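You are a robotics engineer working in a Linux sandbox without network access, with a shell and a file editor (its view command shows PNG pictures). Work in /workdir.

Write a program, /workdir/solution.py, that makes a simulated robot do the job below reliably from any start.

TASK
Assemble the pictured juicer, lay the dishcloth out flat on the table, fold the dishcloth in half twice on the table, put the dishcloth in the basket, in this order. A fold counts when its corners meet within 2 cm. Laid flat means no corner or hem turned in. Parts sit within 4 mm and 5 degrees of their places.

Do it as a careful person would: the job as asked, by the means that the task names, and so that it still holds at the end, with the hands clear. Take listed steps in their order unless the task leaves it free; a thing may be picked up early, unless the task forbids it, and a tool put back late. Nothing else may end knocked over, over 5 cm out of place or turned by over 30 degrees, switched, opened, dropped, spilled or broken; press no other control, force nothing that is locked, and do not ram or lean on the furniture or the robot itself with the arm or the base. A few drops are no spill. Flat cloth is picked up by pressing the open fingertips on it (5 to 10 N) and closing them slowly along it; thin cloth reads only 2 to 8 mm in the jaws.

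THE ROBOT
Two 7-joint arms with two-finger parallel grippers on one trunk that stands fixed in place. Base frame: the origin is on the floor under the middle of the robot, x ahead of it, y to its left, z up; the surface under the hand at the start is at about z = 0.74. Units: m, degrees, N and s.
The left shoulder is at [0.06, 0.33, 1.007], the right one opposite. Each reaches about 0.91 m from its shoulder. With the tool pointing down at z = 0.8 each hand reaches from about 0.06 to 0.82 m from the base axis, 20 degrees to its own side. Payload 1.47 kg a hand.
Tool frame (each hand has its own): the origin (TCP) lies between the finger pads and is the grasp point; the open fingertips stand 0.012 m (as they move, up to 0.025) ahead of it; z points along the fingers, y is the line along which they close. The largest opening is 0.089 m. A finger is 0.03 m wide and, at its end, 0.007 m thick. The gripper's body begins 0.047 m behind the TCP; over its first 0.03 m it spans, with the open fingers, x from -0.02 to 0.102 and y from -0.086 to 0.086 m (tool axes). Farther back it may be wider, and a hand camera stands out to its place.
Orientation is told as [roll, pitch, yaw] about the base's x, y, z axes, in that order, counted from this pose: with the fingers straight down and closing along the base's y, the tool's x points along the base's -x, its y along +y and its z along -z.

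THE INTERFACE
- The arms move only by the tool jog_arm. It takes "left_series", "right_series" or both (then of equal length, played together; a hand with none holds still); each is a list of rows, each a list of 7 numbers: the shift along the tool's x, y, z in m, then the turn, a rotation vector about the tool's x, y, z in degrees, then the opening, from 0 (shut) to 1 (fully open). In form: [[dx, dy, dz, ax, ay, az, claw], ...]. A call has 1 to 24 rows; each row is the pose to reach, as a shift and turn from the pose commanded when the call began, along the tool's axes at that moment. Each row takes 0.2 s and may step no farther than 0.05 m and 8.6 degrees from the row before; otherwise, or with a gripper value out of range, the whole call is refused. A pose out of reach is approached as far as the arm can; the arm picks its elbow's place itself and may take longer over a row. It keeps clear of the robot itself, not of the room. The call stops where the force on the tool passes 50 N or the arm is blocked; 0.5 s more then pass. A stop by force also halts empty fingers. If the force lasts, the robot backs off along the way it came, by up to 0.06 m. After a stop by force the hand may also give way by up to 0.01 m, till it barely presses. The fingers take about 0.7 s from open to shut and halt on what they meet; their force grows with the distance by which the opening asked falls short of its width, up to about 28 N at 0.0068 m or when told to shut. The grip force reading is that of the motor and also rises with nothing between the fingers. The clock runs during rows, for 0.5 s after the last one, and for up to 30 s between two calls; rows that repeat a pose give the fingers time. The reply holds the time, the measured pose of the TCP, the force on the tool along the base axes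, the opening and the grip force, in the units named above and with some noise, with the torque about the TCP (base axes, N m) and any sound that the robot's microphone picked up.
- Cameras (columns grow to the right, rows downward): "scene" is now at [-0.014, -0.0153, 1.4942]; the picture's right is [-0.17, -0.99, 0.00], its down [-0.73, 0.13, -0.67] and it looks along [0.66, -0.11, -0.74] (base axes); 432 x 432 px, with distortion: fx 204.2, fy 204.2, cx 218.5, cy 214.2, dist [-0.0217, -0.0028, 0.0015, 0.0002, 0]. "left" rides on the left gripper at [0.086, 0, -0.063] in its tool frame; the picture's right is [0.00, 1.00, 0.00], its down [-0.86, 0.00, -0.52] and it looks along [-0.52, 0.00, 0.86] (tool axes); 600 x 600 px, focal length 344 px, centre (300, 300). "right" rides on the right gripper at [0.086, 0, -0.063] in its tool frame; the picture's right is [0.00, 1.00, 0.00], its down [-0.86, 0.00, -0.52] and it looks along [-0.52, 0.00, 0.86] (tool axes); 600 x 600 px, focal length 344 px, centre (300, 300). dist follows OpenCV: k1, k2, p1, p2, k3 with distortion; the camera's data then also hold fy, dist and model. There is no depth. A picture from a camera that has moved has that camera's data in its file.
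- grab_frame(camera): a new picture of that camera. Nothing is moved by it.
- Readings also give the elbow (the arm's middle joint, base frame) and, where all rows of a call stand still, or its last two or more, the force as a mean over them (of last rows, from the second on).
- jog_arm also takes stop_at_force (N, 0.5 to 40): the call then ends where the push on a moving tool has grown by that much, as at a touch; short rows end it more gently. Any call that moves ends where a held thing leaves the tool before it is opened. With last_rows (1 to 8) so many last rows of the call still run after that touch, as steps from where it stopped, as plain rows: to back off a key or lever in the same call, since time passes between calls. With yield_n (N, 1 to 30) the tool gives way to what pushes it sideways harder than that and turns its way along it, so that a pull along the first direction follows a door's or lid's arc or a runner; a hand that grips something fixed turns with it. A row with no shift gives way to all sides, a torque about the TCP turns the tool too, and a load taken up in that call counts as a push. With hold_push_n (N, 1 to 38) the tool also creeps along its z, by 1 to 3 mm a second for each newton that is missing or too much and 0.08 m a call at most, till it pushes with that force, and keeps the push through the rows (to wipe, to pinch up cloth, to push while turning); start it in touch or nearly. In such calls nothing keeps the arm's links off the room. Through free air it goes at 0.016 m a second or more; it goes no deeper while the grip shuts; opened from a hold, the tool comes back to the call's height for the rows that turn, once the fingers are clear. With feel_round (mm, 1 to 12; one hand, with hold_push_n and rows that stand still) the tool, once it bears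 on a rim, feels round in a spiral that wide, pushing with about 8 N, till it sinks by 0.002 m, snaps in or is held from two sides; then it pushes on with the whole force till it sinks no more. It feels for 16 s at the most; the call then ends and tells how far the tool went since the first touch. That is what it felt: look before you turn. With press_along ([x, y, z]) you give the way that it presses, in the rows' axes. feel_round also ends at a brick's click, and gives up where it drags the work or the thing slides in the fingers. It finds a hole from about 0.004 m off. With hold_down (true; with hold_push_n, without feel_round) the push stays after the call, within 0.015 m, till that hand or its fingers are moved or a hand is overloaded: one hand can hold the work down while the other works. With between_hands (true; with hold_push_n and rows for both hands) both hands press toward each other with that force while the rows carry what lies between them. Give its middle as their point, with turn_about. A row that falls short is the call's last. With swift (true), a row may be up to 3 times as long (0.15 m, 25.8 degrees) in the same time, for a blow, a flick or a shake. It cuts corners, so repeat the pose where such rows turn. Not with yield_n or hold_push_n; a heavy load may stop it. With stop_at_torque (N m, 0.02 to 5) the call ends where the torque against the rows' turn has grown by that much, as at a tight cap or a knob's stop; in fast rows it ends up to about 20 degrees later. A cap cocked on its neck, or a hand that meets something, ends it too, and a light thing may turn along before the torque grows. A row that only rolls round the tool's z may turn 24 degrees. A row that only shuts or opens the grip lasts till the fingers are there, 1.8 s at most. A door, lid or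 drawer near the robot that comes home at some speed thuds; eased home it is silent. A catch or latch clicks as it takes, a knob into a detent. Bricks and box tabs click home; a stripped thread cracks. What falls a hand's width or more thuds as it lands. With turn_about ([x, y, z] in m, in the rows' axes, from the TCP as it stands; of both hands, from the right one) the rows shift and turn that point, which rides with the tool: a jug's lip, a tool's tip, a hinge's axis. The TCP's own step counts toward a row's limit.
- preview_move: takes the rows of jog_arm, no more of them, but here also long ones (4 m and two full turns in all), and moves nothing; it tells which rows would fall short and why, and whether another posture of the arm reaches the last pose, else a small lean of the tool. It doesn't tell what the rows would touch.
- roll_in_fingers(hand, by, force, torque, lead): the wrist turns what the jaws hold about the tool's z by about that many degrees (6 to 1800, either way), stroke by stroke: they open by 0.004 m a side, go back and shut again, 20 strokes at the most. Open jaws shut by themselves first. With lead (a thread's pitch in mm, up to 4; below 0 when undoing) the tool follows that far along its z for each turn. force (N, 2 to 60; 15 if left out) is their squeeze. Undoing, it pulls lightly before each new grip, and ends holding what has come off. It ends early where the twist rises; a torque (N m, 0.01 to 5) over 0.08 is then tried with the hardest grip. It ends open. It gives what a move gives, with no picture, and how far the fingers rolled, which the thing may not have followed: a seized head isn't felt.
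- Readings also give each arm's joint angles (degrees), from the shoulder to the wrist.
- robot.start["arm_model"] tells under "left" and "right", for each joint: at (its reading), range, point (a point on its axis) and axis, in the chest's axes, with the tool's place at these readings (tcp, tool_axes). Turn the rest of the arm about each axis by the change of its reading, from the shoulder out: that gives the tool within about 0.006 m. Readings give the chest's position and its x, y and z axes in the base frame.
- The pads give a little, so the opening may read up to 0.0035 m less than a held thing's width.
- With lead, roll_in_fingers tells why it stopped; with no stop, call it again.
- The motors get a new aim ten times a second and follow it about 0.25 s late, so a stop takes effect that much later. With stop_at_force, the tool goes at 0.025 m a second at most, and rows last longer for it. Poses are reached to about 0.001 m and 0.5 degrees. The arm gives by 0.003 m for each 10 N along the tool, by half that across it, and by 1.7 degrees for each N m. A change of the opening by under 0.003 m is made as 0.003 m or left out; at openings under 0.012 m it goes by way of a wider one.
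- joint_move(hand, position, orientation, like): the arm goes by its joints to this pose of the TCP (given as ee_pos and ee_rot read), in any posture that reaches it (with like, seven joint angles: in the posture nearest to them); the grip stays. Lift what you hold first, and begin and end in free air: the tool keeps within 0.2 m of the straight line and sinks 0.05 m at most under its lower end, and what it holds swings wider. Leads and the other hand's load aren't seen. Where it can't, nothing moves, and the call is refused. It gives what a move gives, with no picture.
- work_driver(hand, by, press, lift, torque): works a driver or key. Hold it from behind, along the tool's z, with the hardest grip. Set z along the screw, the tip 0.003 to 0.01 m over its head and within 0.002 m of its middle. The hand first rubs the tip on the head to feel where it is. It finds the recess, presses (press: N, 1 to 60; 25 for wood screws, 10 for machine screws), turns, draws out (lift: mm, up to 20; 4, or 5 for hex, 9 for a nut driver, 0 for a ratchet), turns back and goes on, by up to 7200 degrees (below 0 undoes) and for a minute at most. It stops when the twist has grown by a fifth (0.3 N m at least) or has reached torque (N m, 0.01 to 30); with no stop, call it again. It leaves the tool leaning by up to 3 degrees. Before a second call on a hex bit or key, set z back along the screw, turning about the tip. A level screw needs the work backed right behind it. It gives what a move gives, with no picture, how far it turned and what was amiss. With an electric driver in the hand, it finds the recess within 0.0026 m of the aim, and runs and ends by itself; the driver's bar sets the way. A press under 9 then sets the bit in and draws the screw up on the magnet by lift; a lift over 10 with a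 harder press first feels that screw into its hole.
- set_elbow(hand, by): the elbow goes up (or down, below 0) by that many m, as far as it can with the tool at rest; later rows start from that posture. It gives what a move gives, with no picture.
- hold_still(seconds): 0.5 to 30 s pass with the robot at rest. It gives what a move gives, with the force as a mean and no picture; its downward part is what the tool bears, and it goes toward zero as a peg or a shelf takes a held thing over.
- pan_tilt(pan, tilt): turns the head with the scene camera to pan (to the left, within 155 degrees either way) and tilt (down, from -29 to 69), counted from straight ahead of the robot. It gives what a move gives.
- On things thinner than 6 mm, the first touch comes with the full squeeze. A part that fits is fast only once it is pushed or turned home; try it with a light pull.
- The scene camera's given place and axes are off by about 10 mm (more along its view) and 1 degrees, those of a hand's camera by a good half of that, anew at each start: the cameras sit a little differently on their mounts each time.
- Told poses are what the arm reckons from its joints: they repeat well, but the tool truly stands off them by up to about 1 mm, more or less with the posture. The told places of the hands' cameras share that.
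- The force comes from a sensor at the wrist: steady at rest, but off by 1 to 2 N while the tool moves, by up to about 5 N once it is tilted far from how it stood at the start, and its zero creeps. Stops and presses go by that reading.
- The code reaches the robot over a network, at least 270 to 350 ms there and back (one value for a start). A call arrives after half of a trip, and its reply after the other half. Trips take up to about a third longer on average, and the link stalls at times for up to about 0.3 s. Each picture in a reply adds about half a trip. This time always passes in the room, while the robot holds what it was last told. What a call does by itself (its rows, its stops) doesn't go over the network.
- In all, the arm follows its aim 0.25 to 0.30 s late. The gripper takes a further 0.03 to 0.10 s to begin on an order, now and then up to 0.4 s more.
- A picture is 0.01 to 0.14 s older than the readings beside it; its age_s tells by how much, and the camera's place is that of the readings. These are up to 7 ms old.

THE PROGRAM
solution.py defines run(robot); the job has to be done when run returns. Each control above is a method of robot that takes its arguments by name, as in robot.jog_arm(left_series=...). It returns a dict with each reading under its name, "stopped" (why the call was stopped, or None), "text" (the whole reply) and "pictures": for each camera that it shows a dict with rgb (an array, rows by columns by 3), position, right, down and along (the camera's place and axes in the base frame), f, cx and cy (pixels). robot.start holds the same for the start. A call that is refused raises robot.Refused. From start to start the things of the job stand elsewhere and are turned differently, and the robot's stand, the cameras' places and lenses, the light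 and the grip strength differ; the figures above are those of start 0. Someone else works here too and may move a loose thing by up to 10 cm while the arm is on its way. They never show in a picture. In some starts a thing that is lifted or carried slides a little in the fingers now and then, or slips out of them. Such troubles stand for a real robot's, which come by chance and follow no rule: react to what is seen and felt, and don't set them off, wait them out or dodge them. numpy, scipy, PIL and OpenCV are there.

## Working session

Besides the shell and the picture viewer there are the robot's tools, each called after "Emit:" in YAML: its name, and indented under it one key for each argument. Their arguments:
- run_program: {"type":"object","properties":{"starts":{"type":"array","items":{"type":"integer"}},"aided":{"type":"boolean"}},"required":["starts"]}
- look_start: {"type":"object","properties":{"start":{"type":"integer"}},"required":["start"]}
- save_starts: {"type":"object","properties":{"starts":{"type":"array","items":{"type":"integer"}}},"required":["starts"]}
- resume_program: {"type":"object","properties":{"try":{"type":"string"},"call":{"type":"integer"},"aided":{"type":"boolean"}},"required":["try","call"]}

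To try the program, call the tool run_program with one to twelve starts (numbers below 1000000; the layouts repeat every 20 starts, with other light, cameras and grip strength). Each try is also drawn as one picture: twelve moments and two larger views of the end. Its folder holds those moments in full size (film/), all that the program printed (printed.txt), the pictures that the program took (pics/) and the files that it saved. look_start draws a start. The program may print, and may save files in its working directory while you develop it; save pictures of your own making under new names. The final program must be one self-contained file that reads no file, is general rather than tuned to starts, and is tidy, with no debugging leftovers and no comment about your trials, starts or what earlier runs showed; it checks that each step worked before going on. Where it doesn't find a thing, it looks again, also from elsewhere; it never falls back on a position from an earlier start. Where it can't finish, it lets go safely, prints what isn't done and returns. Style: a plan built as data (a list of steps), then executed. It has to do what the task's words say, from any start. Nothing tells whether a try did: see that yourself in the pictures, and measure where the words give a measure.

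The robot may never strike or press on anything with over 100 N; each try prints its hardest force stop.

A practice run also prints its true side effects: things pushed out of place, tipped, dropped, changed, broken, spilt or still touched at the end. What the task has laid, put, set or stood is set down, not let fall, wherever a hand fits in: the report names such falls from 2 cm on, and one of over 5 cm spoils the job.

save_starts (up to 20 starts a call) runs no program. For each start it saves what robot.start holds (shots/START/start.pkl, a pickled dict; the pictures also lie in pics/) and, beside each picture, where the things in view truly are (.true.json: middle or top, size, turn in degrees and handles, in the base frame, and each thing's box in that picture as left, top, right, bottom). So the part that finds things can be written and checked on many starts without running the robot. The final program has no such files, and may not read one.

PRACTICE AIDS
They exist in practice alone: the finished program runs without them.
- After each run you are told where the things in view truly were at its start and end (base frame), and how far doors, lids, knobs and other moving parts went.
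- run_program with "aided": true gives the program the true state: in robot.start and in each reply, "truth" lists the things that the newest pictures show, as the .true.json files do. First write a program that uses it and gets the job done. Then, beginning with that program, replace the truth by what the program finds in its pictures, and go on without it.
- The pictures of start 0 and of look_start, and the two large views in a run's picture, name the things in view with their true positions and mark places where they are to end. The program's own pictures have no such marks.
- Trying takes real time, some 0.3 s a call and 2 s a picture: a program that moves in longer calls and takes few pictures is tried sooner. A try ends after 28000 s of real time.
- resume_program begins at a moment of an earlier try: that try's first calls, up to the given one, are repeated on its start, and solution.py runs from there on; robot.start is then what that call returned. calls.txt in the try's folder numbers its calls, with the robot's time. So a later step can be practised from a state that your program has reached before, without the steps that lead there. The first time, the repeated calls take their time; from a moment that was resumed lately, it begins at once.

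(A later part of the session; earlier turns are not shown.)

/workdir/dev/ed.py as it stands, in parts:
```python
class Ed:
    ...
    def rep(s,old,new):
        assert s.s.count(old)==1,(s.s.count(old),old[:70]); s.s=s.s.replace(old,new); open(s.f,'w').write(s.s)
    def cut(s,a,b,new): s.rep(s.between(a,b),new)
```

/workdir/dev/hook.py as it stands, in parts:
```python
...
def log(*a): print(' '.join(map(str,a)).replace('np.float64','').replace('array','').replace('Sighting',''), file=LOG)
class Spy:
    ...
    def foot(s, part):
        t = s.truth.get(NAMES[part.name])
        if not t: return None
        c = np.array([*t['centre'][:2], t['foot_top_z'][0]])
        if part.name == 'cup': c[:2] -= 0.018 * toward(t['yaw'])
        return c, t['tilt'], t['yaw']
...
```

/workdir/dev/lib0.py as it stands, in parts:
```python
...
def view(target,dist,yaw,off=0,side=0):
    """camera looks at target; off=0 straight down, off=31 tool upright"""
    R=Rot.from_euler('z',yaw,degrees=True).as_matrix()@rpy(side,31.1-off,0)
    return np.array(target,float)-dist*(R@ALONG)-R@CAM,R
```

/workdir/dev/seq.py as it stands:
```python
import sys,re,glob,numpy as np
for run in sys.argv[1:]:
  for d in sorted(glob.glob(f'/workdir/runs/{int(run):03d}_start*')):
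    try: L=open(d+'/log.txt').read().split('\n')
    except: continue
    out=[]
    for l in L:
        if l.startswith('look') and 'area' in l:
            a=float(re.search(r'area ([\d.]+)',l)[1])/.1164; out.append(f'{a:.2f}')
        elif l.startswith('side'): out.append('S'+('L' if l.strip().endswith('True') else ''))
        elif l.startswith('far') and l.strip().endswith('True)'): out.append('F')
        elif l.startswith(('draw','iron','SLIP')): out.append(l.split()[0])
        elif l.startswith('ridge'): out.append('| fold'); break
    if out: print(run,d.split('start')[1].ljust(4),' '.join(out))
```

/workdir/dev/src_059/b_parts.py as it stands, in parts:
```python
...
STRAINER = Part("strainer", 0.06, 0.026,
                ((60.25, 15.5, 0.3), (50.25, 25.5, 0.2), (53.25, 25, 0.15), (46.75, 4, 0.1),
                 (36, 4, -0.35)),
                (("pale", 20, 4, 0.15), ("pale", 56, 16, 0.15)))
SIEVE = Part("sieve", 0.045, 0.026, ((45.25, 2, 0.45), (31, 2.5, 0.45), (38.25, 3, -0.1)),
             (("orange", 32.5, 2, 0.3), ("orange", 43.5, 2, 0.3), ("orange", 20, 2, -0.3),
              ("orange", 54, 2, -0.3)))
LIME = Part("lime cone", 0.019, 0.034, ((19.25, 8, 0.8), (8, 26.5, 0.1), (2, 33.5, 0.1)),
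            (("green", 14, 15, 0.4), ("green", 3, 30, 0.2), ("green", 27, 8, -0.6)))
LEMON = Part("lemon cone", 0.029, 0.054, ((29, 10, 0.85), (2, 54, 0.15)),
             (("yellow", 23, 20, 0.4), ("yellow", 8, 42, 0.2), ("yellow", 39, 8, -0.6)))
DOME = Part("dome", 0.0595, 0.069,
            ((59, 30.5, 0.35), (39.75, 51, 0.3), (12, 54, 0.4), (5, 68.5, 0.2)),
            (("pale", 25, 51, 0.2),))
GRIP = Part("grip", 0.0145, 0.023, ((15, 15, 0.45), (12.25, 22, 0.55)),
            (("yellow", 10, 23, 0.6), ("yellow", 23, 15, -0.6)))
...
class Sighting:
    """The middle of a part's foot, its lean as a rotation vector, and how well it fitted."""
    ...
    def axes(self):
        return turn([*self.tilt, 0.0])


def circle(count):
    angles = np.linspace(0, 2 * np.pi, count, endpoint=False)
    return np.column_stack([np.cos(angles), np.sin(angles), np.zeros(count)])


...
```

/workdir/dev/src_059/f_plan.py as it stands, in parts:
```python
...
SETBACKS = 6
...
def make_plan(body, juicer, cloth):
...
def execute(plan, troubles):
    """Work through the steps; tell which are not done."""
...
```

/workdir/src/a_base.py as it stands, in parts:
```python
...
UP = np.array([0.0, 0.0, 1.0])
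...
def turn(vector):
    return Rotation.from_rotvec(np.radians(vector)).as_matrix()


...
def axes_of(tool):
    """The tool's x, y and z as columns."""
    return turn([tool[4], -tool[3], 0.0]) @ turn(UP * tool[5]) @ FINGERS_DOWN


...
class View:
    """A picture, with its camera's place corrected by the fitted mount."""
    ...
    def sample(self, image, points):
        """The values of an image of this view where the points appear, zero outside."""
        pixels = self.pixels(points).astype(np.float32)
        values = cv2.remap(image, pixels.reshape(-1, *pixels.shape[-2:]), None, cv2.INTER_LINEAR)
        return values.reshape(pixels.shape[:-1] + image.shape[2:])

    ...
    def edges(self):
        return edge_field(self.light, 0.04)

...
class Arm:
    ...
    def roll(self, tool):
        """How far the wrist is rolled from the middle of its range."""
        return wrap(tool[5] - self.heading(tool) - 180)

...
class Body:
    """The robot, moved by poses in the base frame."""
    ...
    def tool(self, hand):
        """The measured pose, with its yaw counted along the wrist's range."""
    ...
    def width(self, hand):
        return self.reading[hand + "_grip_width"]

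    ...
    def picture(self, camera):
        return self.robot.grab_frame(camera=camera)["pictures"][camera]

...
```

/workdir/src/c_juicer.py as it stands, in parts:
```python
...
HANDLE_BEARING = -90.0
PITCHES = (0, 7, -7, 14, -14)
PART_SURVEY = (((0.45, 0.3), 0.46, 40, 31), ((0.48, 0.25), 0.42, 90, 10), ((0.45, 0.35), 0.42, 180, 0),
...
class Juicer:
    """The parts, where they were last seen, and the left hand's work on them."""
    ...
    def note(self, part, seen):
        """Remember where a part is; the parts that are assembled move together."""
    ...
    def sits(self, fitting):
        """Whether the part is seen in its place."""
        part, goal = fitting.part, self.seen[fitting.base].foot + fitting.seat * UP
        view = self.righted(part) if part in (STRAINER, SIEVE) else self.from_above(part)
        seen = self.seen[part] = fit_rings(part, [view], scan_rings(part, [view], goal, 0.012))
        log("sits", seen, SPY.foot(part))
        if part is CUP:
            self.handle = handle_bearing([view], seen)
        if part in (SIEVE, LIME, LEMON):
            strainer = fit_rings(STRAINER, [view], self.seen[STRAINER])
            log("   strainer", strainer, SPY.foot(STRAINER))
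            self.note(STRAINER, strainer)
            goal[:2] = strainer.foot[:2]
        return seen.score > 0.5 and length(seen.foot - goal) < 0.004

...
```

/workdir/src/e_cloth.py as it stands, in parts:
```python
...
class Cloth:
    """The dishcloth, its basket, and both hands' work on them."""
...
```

```bash
cd /workdir; python3 dev/seq.py 60 | cut -c1-200; python3 dev/f3.py 60 | sed -E 's/F2 [^|]*\|//' | cut -c1-200; grep -c RETRY runs/060_*/log.txt | tr '\n' ' '; grep -h -E "TROUBLE" runs/060_*/log.txt | sort | uniq -c
```

```text
60 140  0.40 S 0.93 F 0.92 S 0.88 0.93 SL 0.96 iron iron 0.97 F 0.95 F 1.00 | fold
60 143  0.41 S 0.88 SL 0.98 F 1.00 | fold
60 145  0.44 S 0.96 F 1.00 | fold
60 146  0.43 S 0.84 F 0.99 iron iron 0.99 SL 0.97 F 0.99 iron 0.99 F 0.99 iron 0.99 | fold
60 147  0.43 S 0.91 F 0.99 | fold
60 150  0.42 S 0.95 F 1.00 iron 1.00 F 1.00 | fold
60 152  0.43 S 0.96 F 1.00 | fold
60 154  0.42 S 0.82 F 0.99 F 1.00 | fold
60 155  0.37 S 0.62 S 0.80 SL 0.85 SL 0.79 F 0.99 iron 1.00 | fold
60 157  0.41 S SLIP 0.33 SL 0.40 SL 0.71 SL 0.99 iron 0.99 | fold
60 158  0.46 S 0.92 F 1.00 | fold
140  sc [2 0] [-2 -2] [0 -1] [-1 2] D11 | pitch 0 1 | IN [2 -2] [-2 4] [3 -1] [-3 -1] D14 z[18 17 5 8]
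143  sc [3 1] [-5 0] [-1 -4] [3 3] D9 | pitch 0 1 | IN [-1 2] [-6 2] [5 -2] [1 -3] D12 z[7 4 1 2]
145  sc [5 1] [-2 1] [1 -3] [-2 0] D8 | pitch 0 1 | IN [1 0] [-2 2] [4 -1] [-2 -1] D8 z[8 4 1 2]
146  sc [0 1] [1 -1] [2 1] [-4 -1] D9 | pitch 0 1 | IN [0 -5] [4 1] [1 2] [-4 1] D8 z[3 1 3 4]
147  sc [-2 0] [0 2] [0 0] [1 -1] D4 | pitch 0 1 | IN [-8 -7] [-9 -5] [24 17] [-7 -5] D41 z[10 10 1 7]
150  sc [8 4] [-7 0] [-2 -3] [2 -1] D16 | pitch 0 1 | IN [3 1] [-7 4] [6 -5] [-1 -1] D16 z[9 5 3 6]
152  sc [1 1] [-2 0] [2 0] [-1 0] D5 | pitch 0 1 | IN [-1 -3] [-3 1] [4 1] [-1 0] D8 z[5 4 1 3]
154  sc [5 2] [-3 1] [-2 -2] [1 0] D9 | pitch 0 1 | IN [1 2] [-3 1] [4 -5] [-1 2] D9 z[6 2 1 1]
155  sc [3 2] [2 1] [-3 -2] [-1 0] D16 | pitch 0 1 | IN [0 -8] [0 -2] [2 5] [-1 4] D19 z[15 12 1 3]
157  sc [13 6] [-7 -4] [-6 -3] [0 1] D25 | pitch 0 1 | IN [16 -15] [-8 4] [-2 2] [-6 9] D35 z[11 2 1 1]
158  sc [2 2] [-1 0] [0 0] [-2 -1] D6 | pitch 0 1 | IN [0 -3] [-2 2] [4 0] [-2 2] D7 z[5 4 1 2]
runs/060_start140/log.txt:0 runs/060_start143/log.txt:0 runs/060_start145/log.txt:0 runs/060_start146/log.txt:1 runs/060_start147/log.txt:4 runs/060_start150/log.txt:4 runs/060_start151/log.txt:2 runs/060_start152/log.txt:2 runs/060_start154/log.txt:1 runs/060_start155/log.txt:2 runs/060_start157/log.txt:1 runs/060_start158/log.txt:0       4 TROUBLE the dome is not to be seen standing anywhere
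```

```bash
cd /workdir; awk '/===== dome/{c++} c==1' runs/060_start151/log.txt | cut -c1-260 | sed -n 1,50p
```

```text
===== dome
  #138 329.9 jog_a 9  l [0.4345, 0.2072, 0.904] [0.2, 31.4, 161.6] F[0.4, 0.0, 0.5] w0.0888   
  #139 pic left
locate dome (foot=([0.472, 0.194, 0.744]), score=0.7926939129829407, tilt=(0.0, 0.0)) (([0.473, 0.195, 0.744]), 0, -89.0)
  #140 333.1 jog_a 8  l [0.4731, 0.1938, 0.8974] [0.2, 0.5, 164.7] F[-0.1, 0.1, 0.4] w0.0888   
  #141 pic left
take (foot=([0.4722, 0.1943, 0.744 ]), score=0.6429412071534111, tilt=(0.0, 0.0)) (foot=([0.4712, 0.1945, 0.744 ]), score=0.6138526781592142, tilt=(0.0, 0.0)) (([0.473, 0.195, 0.744]), 0, -89.0)
  #142 335.2 jog_a 3  l [0.4737, 0.1932, 0.8465] [0.1, 0.4, 164.8] F[0.0, 0.0, 0.5] w0.0336   
  #143 336.6 jog_a 2  l [0.4727, 0.1943, 0.8465] [0.1, 0.4, 164.8] F[0.5, 0.1, 0.2] w0.0336   
  #144 338.4 jog_a 1 {'stop_at_force': 6} l [0.4728, 0.1937, 0.8248] [0.1, 0.4, 164.8] F[0.2, 0.1, 0.2] w0.0336   
  #145 341.4 jog_a 6  l [0.4727, 0.1938, 0.8248] [0.1, 0.4, 164.8] F[0.18, 0.04, 0.41] w0.012   
held (foot=([0.4721, 0.1938, 0.744 ]), score=0.6429412071534111, tilt=(0.0, 0.0)) (([0.472, 0.194, 0.744]), 0, -89.0)
  #146 342.9 jog_a 3  l [0.4722, 0.1944, 0.8445] [0.1, 0.4, 164.8] F[-0.3, 0.3, -0.4] w0.012   
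  #147 347.0 jog_a 16  l [0.3054, -0.0364, 0.9803] [-0.3, 1.0, 90.7] F[0.1, 0.0, 0.2] w0.0116   
  #148 348.3 jog_a 2  l [0.3056, -0.0361, 0.9798] [-0.3, 1.0, 90.8] F[0.12, 0.02, -0.21] w0.0116   
  #149 349.6 jog_a 2  l [0.3064, -0.0361, 0.9799] [-0.3, 1.0, 90.8] F[-0.1, 0.0, -0.1] w0.0116   
  #150 350.9 jog_a 2  l [0.3075, -0.0373, 0.9799] [-0.3, 1.0, 90.8] F[0.0, -0.1, -0.1] w0.0116   
  #151 356.2 jog_a 24 {'stop_at_force': 4} l [0.3083, -0.0379, 0.9221] [-0.3, 1.0, 90.8] F[0.2, 0.1, 0.4] w0.0116 STOP stopped in row 22 (left hand): force  
touch 6.3 (([ 0.308, -0.038,  0.835]), 0, -167.0) (([ 0.308, -0.037,  0.819]), 0, -171.0)
  #152 373.7 jog_a 4 {'hold_push_n': 9, 'feel_round': 5} l [0.3097, -0.0429, 0.9217] [-0.4, 0.7, 91.2] F[-0.36, 1.0, 7.67] w0.012  the left tool went since the first touch: [0.0012, -0.0046, -0.0004] {'the left tool went since the first touch': [0.0012, -0.004
  #153 375.6 jog_a 1  l [0.309, -0.0432, 0.9222] [-0.2, 0.6, 91.2] F[0.0, 1.1, -0.2] w0.012   
  #154 377.0 jog_a 5 {'stop_at_force': 4} l [0.3093, -0.0441, 0.9219] [-0.3, 0.7, 91.2] F[0.3, 1.1, 0.5] w0.012 STOP stopped in row 3 (left hand): force  
felt 6.1 (([ 0.309, -0.043,  0.834]), 2, -165.0) (([ 0.309, -0.041,  0.818]), 2, -167.0)
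  #155 379.8 jog_a 18  l [0.4103, 0.064, 1.0076] [0.1, 1.0, 128.1] F[0.1, 0.2, 0.1] w0.0 STOP stopped in row 10 (left hand): the held thing left the tool  
  #156 382.2 jog_a 4  l [0.4096, 0.0648, 1.0866] [0.0, 1.0, 128.1] F[0.4, 0.2, 0.3] w0.0   
  #157 383.9 joint 0  l [0.4729, 0.1954, 1.0876] [0.4, 0.4, 164.9] F[-0.1, 0.2, 0.2] w0.0   
  #158 386.0 jog_a 6  l [0.4729, 0.1945, 0.8596] [0.0, 0.2, 164.8] F[0.1, 0.0, 0.4] w0.0   
  #159 390.0 jog_a 15 {'stop_at_force': 4} l [0.4726, 0.1942, 0.8158] [0.0, 0.3, 164.8] F[0.3, 0.0, 0.1] w0.0   
  #160 392.2 jog_a 4  l [0.4726, 0.1942, 0.816] [0.0, 0.3, 164.8] F[0.04, 0.09, 0.23] w0.02   
  #161 393.5 jog_a 2  l [0.4725, 0.1944, 0.8578] [0.0, 0.4, 164.8] F[0.1, 0.2, 0.1] w0.02   
RETRY (([0.466, 0.163, 0.708]), 153, 3.0)
  #162 397.2 jog_a 14  l [0.2836, -0.0028, 0.9688] [0.0, 31.4, 123.9] F[0.0, 0.3, 0.4] w0.0888   
  #163 pic left
locate lemon cone (foot=([ 0.3078, -0.0383,  0.823 ]), score=1.1352801322937012, tilt=(0.0, 0.0)) (([ 0.308, -0.039,  0.823]), 0, -23.0)
  #164 400.6 jog_a 9  l [0.4337, 0.2078, 0.9042] [0.0, 30.9, 161.8] F[0.0, 0.1, 0.1] w0.0888   
  #165 pic left
locate dome (foot=([0.4717, 0.1878, 0.744 ]), score=0.34541741013526917, tilt=(0.0, 0.0)) (([0.466, 0.163, 0.708]), 153, 3.0)
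  far (foot=([0.4667, 0.1628, 0.744 ]), score=0.5442723631858826, tilt=(0.0, 0.0))
  #166 402.3 joint 0  r [0.2999, -0.5496, 1.1197] [0.1, 0.1, -179.9] F[-0.1, 0.2, -0.3] w0.0888   
  #167 404.4 jog_a 6  l [0.433, 0.2074, 1.0706] [0.0, 31.0, 161.7] F[0.0, 0.3, -0.1] w0.0888   
  #168 407.6 joint 0  l [0.3338, 0.2029, 1.071] [0.1, 0.0, 39.8] F[0.0, 0.3, 0.2] w0.0888   
  #169 pic left
  #170 410.6 joint 0  l [0.4797, 0.2343, 1.0634] [0.0, 21.0, 90.0] F[0.2, -0.3, 0.1] w0.0888   
  #171 pic left
  #172 414.3 joint 0  l [0.4087, 0.3495, 1.0614] [0.1, 31.1, -180.0] F[0.2, 0.2, 0.2] w0.0888   
  #173 pic left
  #174 418.3 joint 0  l [0.3381, 0.1008, 1.0657] [-0.3, 51.2, 179.7] F[-0.5, 0.3, 0.1] w0.0888   
  #175 pic left
  #176 421.0 joint 0  l [0.4533, 0.1653, 1.064] [-0.1, 21.0, -100.2] F[0.1, -0.3, 0.3] w0.0888   
  #177 pic left
```

```bash
cd /workdir; cat src/b_parts.py; for s in 146 147 150 151 152 154 155 157; do echo "## $s"; awk '/STEP find the dishcloth/{exit} {print}' runs/060_start$s/log.txt | grep -E "^(=====|touch|pushed|felt|press|RETRY|sits|   tilt)|left the tool" | awk '/=====/{if(r) printf "%s",b; b=""; r=0} {b=b $0 "\n"} /RETRY|felt/{r=1} END{if(r) printf "%s",b}' | sed -E 's/ +/ /g; s/\(\(\[ ?/[/g; s/foot=\(//; s/score=(0\.[0-9]{2}|1\.[0-9]{2})[0-9]*/s\1/; s/, tilt=\(0.0, 0.0\)//' | cut -c1-150; done
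```

```text
# ---------------------------------------------------------------- finding the juicer's parts

TRAY = TABLE + 0.004


@dataclass(frozen=True)
class Part:
    """A round part.  Its rings are given by radius and height over its foot, in mm.

    edges are (radius, height, weight); a weight below zero marks a ring of radial slots.
    patches are (colour, radius, height, weight); below zero, the colour must be absent.
    """
    name: str
    radius: float
    height: float
    edges: tuple
    patches: tuple


STAND = Part("stand", 0.066, 0.028,
             ((59.5, 27.5, 0.35), (53.25, 27, 0.25), (65, 12, 0.2), (66, 0, 0.2), (51, 16, 0.2)),
             (("green", 56, 28, 0.4), ("green", 62, 14, 0.4), ("green", 76, 14, -0.8)))
CUP = Part("cup", 0.0555, 0.075, ((55.5, 75, 0.4), (52, 74.5, 0.4), (47, 5, 0.3), (50, 0.5, 0.3)),
           (("pale", 20, 5, 0.2),))
STRAINER = Part("strainer", 0.06, 0.026,
                ((60.25, 15.5, 0.3), (50.25, 25.5, 0.2), (53.25, 25, 0.15), (46.75, 4, 0.1),
                 (36, 4, -0.35)),
                (("pale", 20, 4, 0.15), ("pale", 56, 16, 0.15)))
SIEVE = Part("sieve", 0.045, 0.026, ((45.25, 2, 0.45), (31, 2.5, 0.45), (38.25, 3, -0.1)),
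             (("orange", 32.5, 2, 0.3), ("orange", 43.5, 2, 0.3), ("orange", 20, 2, -0.3),
              ("orange", 54, 2, -0.3)))
LIME = Part("lime cone", 0.019, 0.034, ((19.25, 8, 0.8), (8, 26.5, 0.1), (2, 33.5, 0.1)),
            (("green", 14, 15, 0.4), ("green", 3, 30, 0.2), ("green", 27, 8, -0.6)))
LEMON = Part("lemon cone", 0.029, 0.054, ((29, 10, 0.85), (2, 54, 0.15)),
             (("yellow", 23, 20, 0.4), ("yellow", 8, 42, 0.2), ("yellow", 39, 8, -0.6)))
DOME = Part("dome", 0.0595, 0.069,
            ((59, 30.5, 0.35), (39.75, 51, 0.3), (12, 54, 0.4), (5, 68.5, 0.2)),
            (("pale", 25, 51, 0.2),))
GRIP = Part("grip", 0.0145, 0.023, ((15, 15, 0.45), (12.25, 22, 0.55)),
            (("yellow", 10, 23, 0.6), ("yellow", 23, 15, -0.6)))
PARTS = (STAND, LEMON, SIEVE, LIME, GRIP, STRAINER, DOME, CUP)


@dataclass(frozen=True)
class Sighting:
    """The middle of a part's foot, its lean as a rotation vector, and how well it fitted."""
    foot: np.ndarray
    score: float = 0.0
    tilt: tuple = (0.0, 0.0)

    @property
    def axes(self):
        return turn([*self.tilt, 0.0])


def circle(count):
    angles = np.linspace(0, 2 * np.pi, count, endpoint=False)
    return np.column_stack([np.cos(angles), np.sin(angles), np.zeros(count)])


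def ring_kernels(radius, step):
    """Filters that average along a ring: plainly, and against its doubled normal angle."""
    reach = math.ceil(radius / step) + 1
    x, y = np.mgrid[-reach:reach + 1, -reach:reach + 1]
    weight = np.maximum(0, 1 - abs(np.hypot(x, y) - radius / step))
    weight, angle = weight / weight.sum(), np.arctan2(x, y)
    return [(weight * wave).astype(np.float32) for wave in (1, np.cos(2 * angle), np.sin(2 * angle))]


def scan_rings(part, views, foot, reach, step=0.0015, taken=()):
    """The place within reach of a foot, and at its height, where the part fits best.

    It does not stand in the places that are taken, given as (foot, radius).
    """
    margin = part.radius + 0.014
    grid = Map(foot, np.add(reach, margin), step)
    total, count = 0, 0
    for view in views:
        score = 0
        for radius, z, weight in part.edges:
            field = edge_field(grid.of(view, view.light, foot[2] + z / 1000), 0.02)
            _, cosine, sine = ring_kernels(radius / 1000, step)
            score += weight * (cv2.filter2D(field[..., 0], -1, cosine)
                               + cv2.filter2D(field[..., 1], -1, sine))
        for colour, radius, z, weight in part.patches:
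            seen = grid.of(view, view.colours[colour], foot[2] + z / 1000)
            score += weight * cv2.filter2D(seen, -1, ring_kernels(radius / 1000, step)[0])
        unhidden = grid.of(view, view.unhidden, foot[2] + part.height / 2)
        shown = cv2.blur(unhidden, (2 * round(part.radius / step) + 1,) * 2) ** 2
        total, count = total + shown * score, count + shown
    scores = np.where((abs(grid.xy - foot[:2]) <= reach).all(2), total / (count + 0.3), -1)
    for other, radius in taken:
        scores[np.linalg.norm(grid.xy - other[:2], axis=2) < radius] = -1
    return Sighting(np.r_[grid.peak(scores), foot[2]], float(scores.max()))


def fit_rings(part, views, guess, free=2):
    """Lay the part's rings on the edges in the views.

    Two free numbers fit its place, three also its height and five also its lean.
    """
    spokes = circle(90)
    radii, heights, weights = np.array(part.edges, float).T
    rings = (radii[:, None, None] * spokes + heights[:, None, None] * UP) / 1000
    scale = np.array([0.001, 0.001, 0.001, 1.0, 1.0])
    numbers = np.r_[guess.foot, guess.tilt] / scale

    def score(values, fields):
        values = np.r_[values, numbers[free:]] * scale
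        points = rings @ turn([*values[3:], 0.0]).T + values[:3]
        total = 0.0
        for view, field in zip(views, fields):
            pixels = view.pixels(points)
            run = np.roll(pixels, 1, 1) - np.roll(pixels, -1, 1)
            angle = 2 * np.arctan2(run[..., 0], -run[..., 1])
            edge = view.sample(field, points)
            total += weights @ (edge[..., 0] * np.cos(angle) + edge[..., 1] * np.sin(angle)).mean(1)
        return total / len(views)

    for blur, stride in ((2.0, 1.5), (0.6, 0.4)):
        fields = [cv2.GaussianBlur(view.edges, (0, 0), blur) for view in views]
        simplex = numbers[:free] + stride * np.vstack([np.zeros(free), np.eye(free)])
        best = minimize(lambda values: -score(values, fields), numbers[:free], method="Nelder-Mead",
                        options={"initial_simplex": simplex, "xatol": 0.04, "fatol": 1e-3})
        numbers[:free] = best.x
    numbers *= scale
    return Sighting(numbers[:3], -float(best.fun), tuple(numbers[3:].tolist()))


def best_bearing(views, images, seen, points, weights):
    """The turn about a part's axis at which weighted points (mm) meet the highest values."""
    angles = np.arange(-180, 180, 0.5)
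    places = np.einsum("tab,pb->tpa", turn(angles[:, None] * UP), np.array(points) / 1000)
    places = places @ seen.axes.T + seen.foot
    score = 0
    for view, image in zip(views, images):
        shown = view.sample(view.unhidden, places).min(1) > 0.9
        if shown.any():
            values = view.sample(image, places) @ weights
            score += np.where(shown, values - np.median(values[shown]), 0)
    return float(angles[np.argmax(score)])


def handle_bearing(views, cup):
    """Where the cup's white handle points."""
    path = ((62, 64), (68, 64), (74, 63), (80, 60), (84, 52), (85, 44))
    points = [(r, side, z) for side in (-2, 2, -13, 13) for r, z in path]
    images = [view.light[..., 2].copy() for view in views]
    return best_bearing(views, images, cup, points, np.repeat([1, 1, -1, -1], len(path)))


def tab_bearing(views, sieve):
    """Where one of the sieve's two upright tabs stands."""
    points = list(itertools.product((-43, -40, -37, -34, 34, 37, 40, 43), (-1, 1), (9, 14, 19, 24)))
    images = [np.clip(view.tint[0], 0.3, 0.9) for view in views]
    return best_bearing(views, images, sieve, points, np.ones(len(points)))


def support(part, views, seen):
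    """The height of what a part stands on: the bare table or the tray."""
    around = np.r_[seen.foot[:2], TABLE] + circle(36) * (part.radius + 0.012)
    wood, pale = (sum(view.sample(view.colours[name], around).sum() for view in views)
                  for name in ("wood", "pale"))
    return TABLE if wood > pale else TRAY
## 146
===== cup
touch 4.3 [0.4421, -0.0441, 0.756 ]), 0, -84.0) [0.442, -0.045, 0.74 ]), 0, -112.0)
pushed 4.3 [0.4421, -0.0441, 0.756 ]), 0, -84.0) [0.442, -0.045, 0.74 ]), 0, -112.0)
felt 3.9 [0.4457, -0.037 , 0.756 ]), 0, -86.0) [0.444, -0.037, 0.74 ]), 0, -119.0)
RETRY [0.5699, 0.3324, 0.744 ]), 0, 18.0)
touch 0.3 [0.4441, -0.036 , 0.755 ]), 0, -87.0) [0.445, -0.036, 0.74 ]), 0, -119.0)
sits ([ 0.4436, -0.0338, 0.756 ]), s0.86) [0.4441, -0.035 , 0.756 ]), 0, -87.0)
===== lime cone
touch 13.2 [0.445, -0.031, 0.834]), 5, -157.0) [0.444, -0.033, 0.819]), 0, -177.0)
pushed 13.3 [0.445, -0.031, 0.833]), 7, -158.0) [0.445, -0.034, 0.819]), 0, -176.0)
felt 1.2 [0.445, -0.033, 0.824]), 0, -159.0) [0.445, -0.033, 0.819]), 0, -176.0)
press -2.5 True [0.447, -0.035, 0.823]), 1, -159.0)
sits ([ 0.4456, -0.0327, 0.823 ]), s0.83) [0.446, -0.034, 0.823]), 0, -159.0)
## 147
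===== cup
touch 4.7 [0.3067, -0.029 , 0.756 ]), 1, -86.0) [0.309, -0.029, 0.74 ]), 0, -41.0)
pushed 2.8 [0.3077, -0.029 , 0.756 ]), 1, -86.0) [0.309, -0.029, 0.74 ]), 0, -41.0)
felt 2.6 [0.3017, -0.036 , 0.756 ]), 0, -86.0) [0.303, -0.035, 0.74 ]), 0, -53.0)
RETRY [0.4625, 0.331 , 0.744 ]), 0, 13.0)
RETRY [0.4145, 0.3166, 0.744 ]), 0, 14.0)
touch 6.3 [0.3011, -0.0351, 0.756 ]), 0, -84.0) [0.302, -0.035, 0.74 ]), 0, -53.0)
pushed 6.0 [0.3011, -0.0351, 0.756 ]), 0, -84.0) [0.302, -0.035, 0.74 ]), 0, -53.0)
felt 6.2 [0.2971, -0.0401, 0.756 ]), 1, -84.0) [0.298, -0.04 , 0.74 ]), 0, -63.0)
RETRY [0.4168, 0.3147, 0.744 ]), 0, 17.0)
touch 2.6 [0.2955, -0.0378, 0.756 ]), 0, 111.0) [0.296, -0.038, 0.74 ]), 0, -64.0)
pushed 2.6 [0.2955, -0.0378, 0.756 ]), 0, 111.0) [0.296, -0.038, 0.74 ]), 0, -64.0)
felt 2.8 [0.2965, -0.0388, 0.756 ]), 0, 111.0) [0.298, -0.038, 0.74 ]), 0, -75.0)
RETRY [0.4167, 0.314 , 0.744 ]), 0, 16.0)
touch 7.9 [0.2944, -0.037 , 0.762 ]), 1, -88.0) [0.295, -0.038, 0.74 ]), 0, -76.0)
pushed -0.1 [0.2944, -0.037 , 0.756 ]), 0, -88.0) [0.295, -0.038, 0.74 ]), 0, -76.0)
sits ([ 0.2939, -0.0362, 0.756 ]), s0.95) [0.2944, -0.037 , 0.756 ]), 0, -88.0)
===== lime cone
touch 13.6 [0.294, -0.037, 0.836]), 2, -179.0) [0.294, -0.036, 0.819]), 0, -165.0)
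pushed 7.6 [0.294, -0.038, 0.828]), 10, -179.0) [0.294, -0.036, 0.819]), 0, -165.0)
felt 0.5 [0.293, -0.038, 0.824]), 0, -179.0) [0.293, -0.038, 0.819]), 0, -165.0)
press -1.8 True [0.294, -0.039, 0.823]), 0, -178.0)
sits ([ 0.293 , -0.0378, 0.823 ]), s0.82) [0.294, -0.038, 0.823]), 0, -178.0)
## 150
===== strainer
RETRY [0.364, 0.481, 0.744]), 0, -89.0)
touch 6.2 [0.318, 0.142, 0.819]), 0, 148.0) [0.318, 0.142, 0.756]), 0, -90.0)
felt 6.9 [0.314, 0.139, 0.819]), 2, 152.0) [0.316, 0.141, 0.754]), 2, -90.0)
RETRY [0.363, 0.48 , 0.744]), 0, -90.0)
touch -0.0 [0.318, 0.143, 0.819]), 0, 151.0) [0.317, 0.143, 0.756]), 0, -90.0)
 tilt ([0.3192, 0.1423, 0.82 ]), s0.68, tilt=(0.05631387151357743, -0.4986360396454462)) [0.318, 0.143, 0.819]), 0, 151.0)
sits ([0.3191, 0.1423, 0.819 ]), s0.67) [0.318, 0.143, 0.819]), 0, 151.0)
===== lime cone
touch 14.1 [0.319, 0.142, 0.837]), 2, 131.0) [0.318, 0.144, 0.819]), 0, 150.0)
pushed 14.0 [0.319, 0.141, 0.836]), 3, 131.0) [0.318, 0.144, 0.819]), 0, 150.0)
felt 0.8 [0.318, 0.143, 0.824]), 1, 132.0) [0.318, 0.143, 0.819]), 0, 150.0)
press -0.8 True [0.319, 0.142, 0.823]), 0, 132.0)
sits ([0.3194, 0.1417, 0.823 ]), s0.82) [0.318, 0.143, 0.823]), 0, 132.0)
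===== lemon cone
touch 4.7 [0.319, 0.141, 0.823]), 1, 45.0) [0.318, 0.142, 0.823]), 0, 133.0)
felt 3.6 [0.321, 0.143, 0.823]), 0, 46.0) [0.32 , 0.143, 0.823]), 0, 148.0)
RETRY [0.357, 0.364, 0.744]), 0, -90.0)
touch 9.8 [0.32 , 0.141, 0.832]), 1, 46.0) [0.32 , 0.141, 0.823]), 0, 149.0)
felt 0.4 [0.322, 0.145, 0.823]), 1, 45.0) [0.321, 0.144, 0.824]), 1, 168.0)
sits ([0.3205, 0.1409, 0.823 ]), s0.83) [0.319, 0.142, 0.823]), 0, 45.0)
===== grip
touch 10.6 [0.321, 0.143, 0.903]), 1, 165.0) [0.32 , 0.143, 0.835]), 0, -180.0)
pushed 10.3 [0.322, 0.142, 0.902]), 1, 165.0) [0.321, 0.143, 0.835]), 0, -180.0)
felt -0.1 [0.322, 0.138, 0.892]), 1, 165.0) [0.321, 0.139, 0.835]), 1, -176.0)
press 0.0 True [0.321, 0.14 , 0.89 ]), 0, 176.0)
sits ([0.3228, 0.1392, 0.8895]), s0.89) [0.321, 0.14 , 0.89 ]), 0, 176.0)
RETRY [0.321, 0.14 , 0.89 ]), 0, 176.0)
touch -0.4 [0.321, 0.144, 0.89 ]), 0, 116.0) [0.321, 0.144, 0.835]), 0, 124.0)
press 0.1 False [0.322, 0.142, 0.89 ]), 0, 117.0)
press 0.2 False [0.324, 0.141, 0.89 ]), 1, 116.0)
sits ([0.323 , 0.1409, 0.8895]), s0.89) [0.321, 0.142, 0.89 ]), 0, 117.0)
## 151
===== lime cone
touch 14.0 [0.305, -0.036, 0.837]), 0, -178.0) [0.306, -0.036, 0.819]), 0, -176.0)
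pushed 11.1 [0.305, -0.04 , 0.829]), 20, -177.0) [0.305, -0.035, 0.819]), 1, -176.0)
felt 8.8 [0.307, -0.034, 0.832]), 2, -177.0) [0.307, -0.033, 0.819]), 0, -170.0)
RETRY [0.297, 0.16 , 0.744]), 0, -87.0)
touch 16.0 [0.305, -0.037, 0.839]), 0, 168.0) [0.308, -0.035, 0.819]), 0, -170.0)
pushed 15.7 [0.306, -0.037, 0.838]), 1, 168.0) [0.308, -0.035, 0.819]), 0, -170.0)
felt 1.4 [0.306, -0.037, 0.824]), 1, 168.0) [0.307, -0.036, 0.819]), 0, -171.0)
press -1.1 True [0.307, -0.037, 0.823]), 0, 167.0)
sits ([ 0.3063, -0.037 , 0.823 ]), s0.83) [0.307, -0.037, 0.823]), 0, 167.0)
===== dome
touch 6.3 [0.308, -0.038, 0.835]), 0, -167.0) [0.308, -0.037, 0.819]), 0, -171.0)
felt 6.1 [0.309, -0.043, 0.834]), 2, -165.0) [0.309, -0.041, 0.818]), 2, -167.0)
 #155 379.8 jog_a 18 l [0.4103, 0.064, 1.0076] [0.1, 1.0, 128.1] F[0.1, 0.2, 0.1] w0.0 STOP stopped in row 10 (left hand): the held thing left the too
RETRY [0.466, 0.163, 0.708]), 153, 3.0)
## 152
===== lime cone
touch 13.9 [0.335, -0.007, 0.833]), 8, 134.0) [0.335, -0.004, 0.819]), 0, -178.0)
pushed 7.1 [0.336, -0.006, 0.827]), 8, 134.0) [0.335, -0.005, 0.819]), 0, -178.0)
felt 1.2 [0.337, -0.005, 0.824]), 1, 134.0) [0.336, -0.005, 0.819]), 0, -179.0)
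press -1.4 True [0.337, -0.005, 0.823]), 0, 134.0)
sits ([ 0.3361, -0.0062, 0.823 ]), s0.83) [0.337, -0.005, 0.823]), 0, 134.0)
===== dome
touch 3.4 [0.336, -0.006, 0.835]), 0, -166.0) [0.337, -0.005, 0.819]), 0, -179.0)
felt 2.6 [0.339, -0.009, 0.835]), 2, -165.0) [0.338, -0.007, 0.818]), 2, -175.0)
RETRY [0.526, 0.185, 0.744]), 0, -90.0)
 #143 329.0 jog_a 16 l [0.5255, 0.1835, 0.9777] [0.3, 0.4, 165.4] F[-0.4, -0.1, 0.1] w0.0 STOP stopped in row 4 (left hand): the held thing left the t
RETRY [0.532, 0.188, 0.744]), 0, -96.0)
touch -0.3 [0.336, -0.006, 0.835]), 0, -170.0) [0.337, -0.005, 0.819]), 0, -174.0)
sits ([ 0.3357, -0.0064, 0.835 ]), s0.76) [0.336, -0.006, 0.835]), 0, -170.0)
===== grip
touch 15.0 [0.336, -0.007, 0.902]), 1, -135.0) [0.336, -0.006, 0.835]), 0, -170.0)
felt 4.5 [0.337, -0.008, 0.891]), 3, -135.0) [0.337, -0.007, 0.835]), 0, -170.0)
press -0.6 True [0.337, -0.007, 0.89 ]), 0, -134.0)
sits ([ 0.3372, -0.0072, 0.8895]), s0.89) [0.337, -0.007, 0.89 ]), 0, -134.0)
## 154
===== dome
RETRY [0.519, 0.214, 0.744]), 0, -86.0)
touch 0.4 [0.406, -0.016, 0.835]), 0, -160.0) [0.406, -0.016, 0.819]), 0, -173.0)
sits ([ 0.406 , -0.0156, 0.835 ]), s0.73) [0.406, -0.016, 0.835]), 0, -160.0)
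## 155
===== cup
touch 3.7 [0.4447, 0.126 , 0.756 ]), 0, -86.0) [0.445, 0.125, 0.74 ]), 0, 157.0)
pushed 2.9 [0.4447, 0.125 , 0.756 ]), 0, -86.0) [0.445, 0.125, 0.74 ]), 0, 157.0)
felt 2.9 [0.4394, 0.1209, 0.756 ]), 0, -85.0) [0.441, 0.122, 0.74 ]), 0, 148.0)
RETRY [0.5605, 0.481 , 0.744 ]), 0, 13.0)
touch 8.2 [0.4361, 0.122 , 0.76 ]), 1, -87.0) [0.437, 0.122, 0.74 ]), 0, 148.0)
pushed 2.0 [0.4361, 0.123 , 0.756 ]), 0, -87.0) [0.437, 0.122, 0.74 ]), 0, 148.0)
sits ([0.4365, 0.1231, 0.756 ]), s0.94) [0.4364, 0.123 , 0.756 ]), 0, -88.0)
===== strainer
touch 3.8 [0.437, 0.122, 0.819]), 0, 151.0) [0.4364, 0.123 , 0.756 ]), 0, -88.0)
felt 3.9 [0.438, 0.118, 0.818]), 1, 156.0) [0.4381, 0.12 , 0.755 ]), 1, -87.0)
RETRY [0.404, 0.48 , 0.744]), 0, -89.0)
touch -0.3 [0.437, 0.12 , 0.819]), 0, 154.0) [0.4371, 0.121 , 0.756 ]), 0, -87.0)
 tilt ([0.4374, 0.1207, 0.8208]), s0.75, tilt=(0.31183243213599254, -0.0704197944885211)) [0.437, 0.12 , 0.819]), 0, 154.0)
sits ([0.4373, 0.1207, 0.819 ]), s0.72) [0.437, 0.12 , 0.819]), 0, 154.0)
## 157
===== sieve
RETRY [0.528, 0.202, 0.74 ]), 0, -86.0)
touch 0.0 [0.382, 0.123, 0.823]), 0, -89.0) [0.383, 0.124, 0.819]), 0, 149.0)
 tilt ([0.3822, 0.1233, 0.8202]), s0.72, tilt=(-0.46724224025969974, 0.6122883882520489)) [0.383, 0.124, 0.819]), 0, 149.0)
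sits ([0.3822, 0.1229, 0.823 ]), s0.66) [0.382, 0.123, 0.823]), 0, -89.0)
===== grip
touch 12.6 [0.385, 0.122, 0.902]), 0, 164.0) [0.385, 0.123, 0.835]), 0, 175.0)
pushed 12.8 [0.386, 0.122, 0.902]), 1, 165.0) [0.385, 0.123, 0.835]), 0, 175.0)
felt 2.2 [0.386, 0.122, 0.891]), 2, 164.0) [0.385, 0.122, 0.835]), 0, 175.0)
press -0.3 True [0.386, 0.122, 0.89 ]), 0, 165.0)
sits ([0.3857, 0.1215, 0.8895]), s0.89) [0.386, 0.122, 0.89 ]), 0, 165.0)
```

```bash
cd /workdir; cat > dev/slides.py <<'E'
import sys,re,glob,numpy as np,collections
SEAT={'cup':.756,'strainer':.819,'sieve':.823,'lime cone':.823,'lemon cone':.823,'dome':.835,'grip':.8895}
D=collections.defaultdict(list); N=collections.Counter(); per=collections.defaultdict(list)
for f in sorted(glob.glob('/workdir/runs/0[3-9]*_start*/log.txt')):
    part=None
    for l in open(f):
        if l.startswith('====='): part=l[6:].strip()
        m=re.match(r'(touch|pushed|felt) (-?[\d.]+) \(\(\[([^\]]*)\]\), (\d+)',l)
        if m and part:
            z=float(m[3].split(',')[2]); high=(z-SEAT[part])*1000; s=float(m[2])
            if m[1]=='touch': N[part]+=1; per[f.split('/')[3]].append(s-high)
            if s>2.4 and m[1]!='felt': D[part].append(f"{m[1][0]}{s:.1f}/{high:.0f}")
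for p in SEAT: print(p,N[p],' '.join(D[p]) if p not in('lime cone','grip') else '')
print(len(per),{k[:3]+'_'+k[9:]:[round(x) for x in v if x>2.4] for k,v in per.items() if max(v)>2.9})
E
python3 dev/slides.py; grep -h "left the tool" runs/0[3-9]*/log.txt | grep -c " l \[" 
```

```text
cup 55 t7.8/6 t8.3/6 t8.1/5 t12.4/0 t8.4/8 t3.7/-1 p2.6/0 t6.8/6 t8.3/5 t7.4/6 t6.9/7 t4.3/0 p4.3/0 t4.7/0 p2.8/0 t6.3/0 p6.0/0 t2.6/0 p2.6/0 t7.9/6 t3.7/0 p2.9/0 t8.2/4
strainer 50 t6.2/0 t3.8/0
sieve 48 t4.7/4 t3.7/3
lime cone 61 
lemon cone 49 t9.9/10 t8.3/0 t3.3/0 t5.1/0 t10.8/11 t4.7/0 t9.8/9
dome 46 t6.3/0 t3.4/0
grip 45 
48 {'055_87': [3], '055_96': [3, 3], '056_108': [12], '056_115': [5], '059_135': [8], '059_136': [3, 3, 5], '060_146': [4], '060_147': [5, 6, 3], '060_150': [6, 5], '060_151': [6], '060_152': [4, 3, 2], '060_155': [4, 4, 4]}
16
```

```bash
cd /workdir; python3 - <<'E'
exec(open('/workdir/dev/ed.py').read())
e=Ed('src/b_parts.py')
e.cut('def fit_rings(','def best_bearing','''def ring_score(part, view, field, seen):
    """How well the part's rings, where it is supposed to be, lie on a view's edges."""
    radii, heights, weights = np.array(part.edges, float).T
    points = (radii[:, None, None] * SPOKES + heights[:, None, None] * UP) / 1000 @ seen.axes.T + seen.foot
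    pixels, edge = view.pixels(points), view.sample(field, points)
    run = np.roll(pixels, 1, 1) - np.roll(pixels, -1, 1)
    angle = 2 * np.arctan2(run[..., 0], -run[..., 1])
    return weights @ (edge[..., 0] * np.cos(angle) + edge[..., 1] * np.sin(angle)).mean(1)


def fit_rings(part, view, guess, free=2):
    """Lay the part's rings on a view's edges; two free numbers fit its place, five also its height and lean."""
    scale = np.array([0.001, 0.001, 0.001, 1.0, 1.0])
    numbers = np.r_[guess.foot, guess.tilt] / scale

    def sighting(values):
        values = np.r_[values, numbers[free:]] * scale
        return Sighting(values[:3], tilt=tuple(values[3:].tolist()))

    for blur, stride in ((2.0, 1.5), (0.6, 0.4)):
        field = cv2.GaussianBlur(view.edges, (0, 0), blur)
        simplex = numbers[:free] + stride * np.vstack([np.zeros(free), np.eye(free)])
        best = minimize(lambda values: -ring_score(part, view, field, sighting(values)), numbers[:free],
                        method="Nelder-Mead", options={"initial_simplex": simplex, "xatol": 0.04, "fatol": 1e-3})
        numbers[:free] = best.x
    return replace(sighting(best.x), score=-float(best.fun))


def sag(part, view, seen):
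    """How much lower than supposed a part shows."""
    field, depths = cv2.GaussianBlur(view.edges, (0, 0), 1.5), np.arange(-0.003, 0.016, 0.0004)
    scores = [ring_score(part, view, field, replace(seen, foot=seen.foot - depth * UP)) for depth in depths]
    return depths[np.argmax(scores)]


''')
e.rep('''def ring_kernels(''','''SPOKES = circle(90)


def ring_kernels(''')
import re
s=open('src/c_juicer.py').read()
s=re.sub(r'fit_rings\((\w+), \[(\w+)\],',r'fit_rings(\1, \2,',s); open('src/c_juicer.py','w').write(s)
e=Ed('src/c_juicer.py')
e.rep('''        if part in (SIEVE, LIME, LEMON):
            strainer = fit_rings(STRAINER, view, self.seen[STRAINER])
            log("   strainer", strainer, SPY.foot(STRAINER))
            self.note(STRAINER, strainer)
            goal[:2] = strainer.foot[:2]
''','''        if part in SHOWS_AROUND:
            around = SHOWS_AROUND[part]
            self.note(around, fit_rings(around, view, self.seen[around]))
            log("   around", self.seen[around], SPY.foot(around))
            goal[:2] = self.seen[around].foot[:2]
''')
e.rep('''PITCHES = (0, 7''','''SHOWS_AROUND = {SIEVE: STRAINER, LIME: STRAINER, LEMON: STRAINER, GRIP: DOME}
PITCHES = (0, 7''')
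E
grep -n "fit_rings" src/*.py | cut -c1-150; cat dev/x2.py
cat > dev/x21.py <<'E'
def experiment(robot):
    b = Body(robot); J = Juicer(b); H = {}; REC = []
    def probe(tag):
        f, grasp, held = H['now']; pic = b.picture('left'); tool = b.tool('left')
        ch = axes_of(tool) @ axes_of(grasp).T
        exp = Sighting(tool[:3] + ch @ (held.foot - grasp[:3]), tilt=tuple(Rotation.from_matrix(turn(np.cross(UP, ch @ UP) * 57.3)).as_rotvec(degrees=True)[:2]))
        s = sag(f.part, View(pic, *b.cameras['left'], b.width('left')), exp); t = SPY.foot(f.part)
        log('sag', tag, f.part.name, round(s * 1000, 1), 'true', np.round(1000 * (exp.foot - t[0]), 1), t[1])
        REC.append((tag, f.part.name, SPY.n, exp.foot, exp.tilt, t, b.width('left'), pic)); pickle.dump(REC, open('sags.pkl', 'wb'))
    move = b.move
    def mv(hand, *g, **o):
        if o.get('step') == 0.01 and J.load:
            fr = sys._getframe(1).f_locals; H['now'] = fr['fitting'], fr['grasp'], fr['seen']; probe('grasp')
            r = move(hand, *g, **o); probe('lifted'); return r
        return move(hand, *g, **o)
    b.move = mv
    insert, lower = J.insert, J.lower
    def ins(f, seat): probe('over'); H['first'] = 1; return insert(f, seat)
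    def low(*a, **k):
        r = lower(*a, **k)
        if H.pop('first', 0): probe('touch')
        return r
    J.insert, J.lower = ins, low
    global SETBACKS; SETBACKS = 0
    print(execute(make_plan(b, J, Cloth(b, J))[:9], (Trouble, ValueError, robot.Refused)))
E
dev/build.sh dev/x21.py
```

```text
src/b_parts.py:112:def fit_rings(part, view, guess, free=2):
src/c_juicer.py:108:            seen = fit_rings(STAND, view, scan_rings(STAND, [view], self.seen[STAND].foot, 0.008))
src/c_juicer.py:124:                self.note(part, fit_rings(part, view, near))
src/c_juicer.py:206:        again = fit_rings(part, slanted, seen)
src/c_juicer.py:295:            seen = fit_rings(STRAINER, view, self.seen[STRAINER], 5)
src/c_juicer.py:310:        seen = self.seen[part] = fit_rings(part, view, scan_rings(part, [view], goal, 0.012))
src/c_juicer.py:316:            self.note(around, fit_rings(around, view, self.seen[around]))
def experiment(robot):
    b = Body(robot); J = Juicer(b)
    J.search(); J.true_up()
    if int(robot.start['right_ee_pos'][0] * 1e4) % 2 == 5: pass
    rng = np.random.default_rng(int(J.seen[STAND].foot[0] * 1e4))
    orig = J.seat_of; tried = set()
    def seat_of(f):
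        s = orig(f)
        if f not in tried and INJECT:
            tried.add(f); e = INJECT * toward(rng.uniform(0, 360)); log('inject', e); s = replace(s, foot=s.foot + np.r_[e, 0])
        return s
    J.seat_of = seat_of
    for f in FITTINGS: J.fit(f)
    b.park('left')
    log('FINAL', [(p.name, robot.foot(p)) for p in PARTS])
INJECT = 0
```

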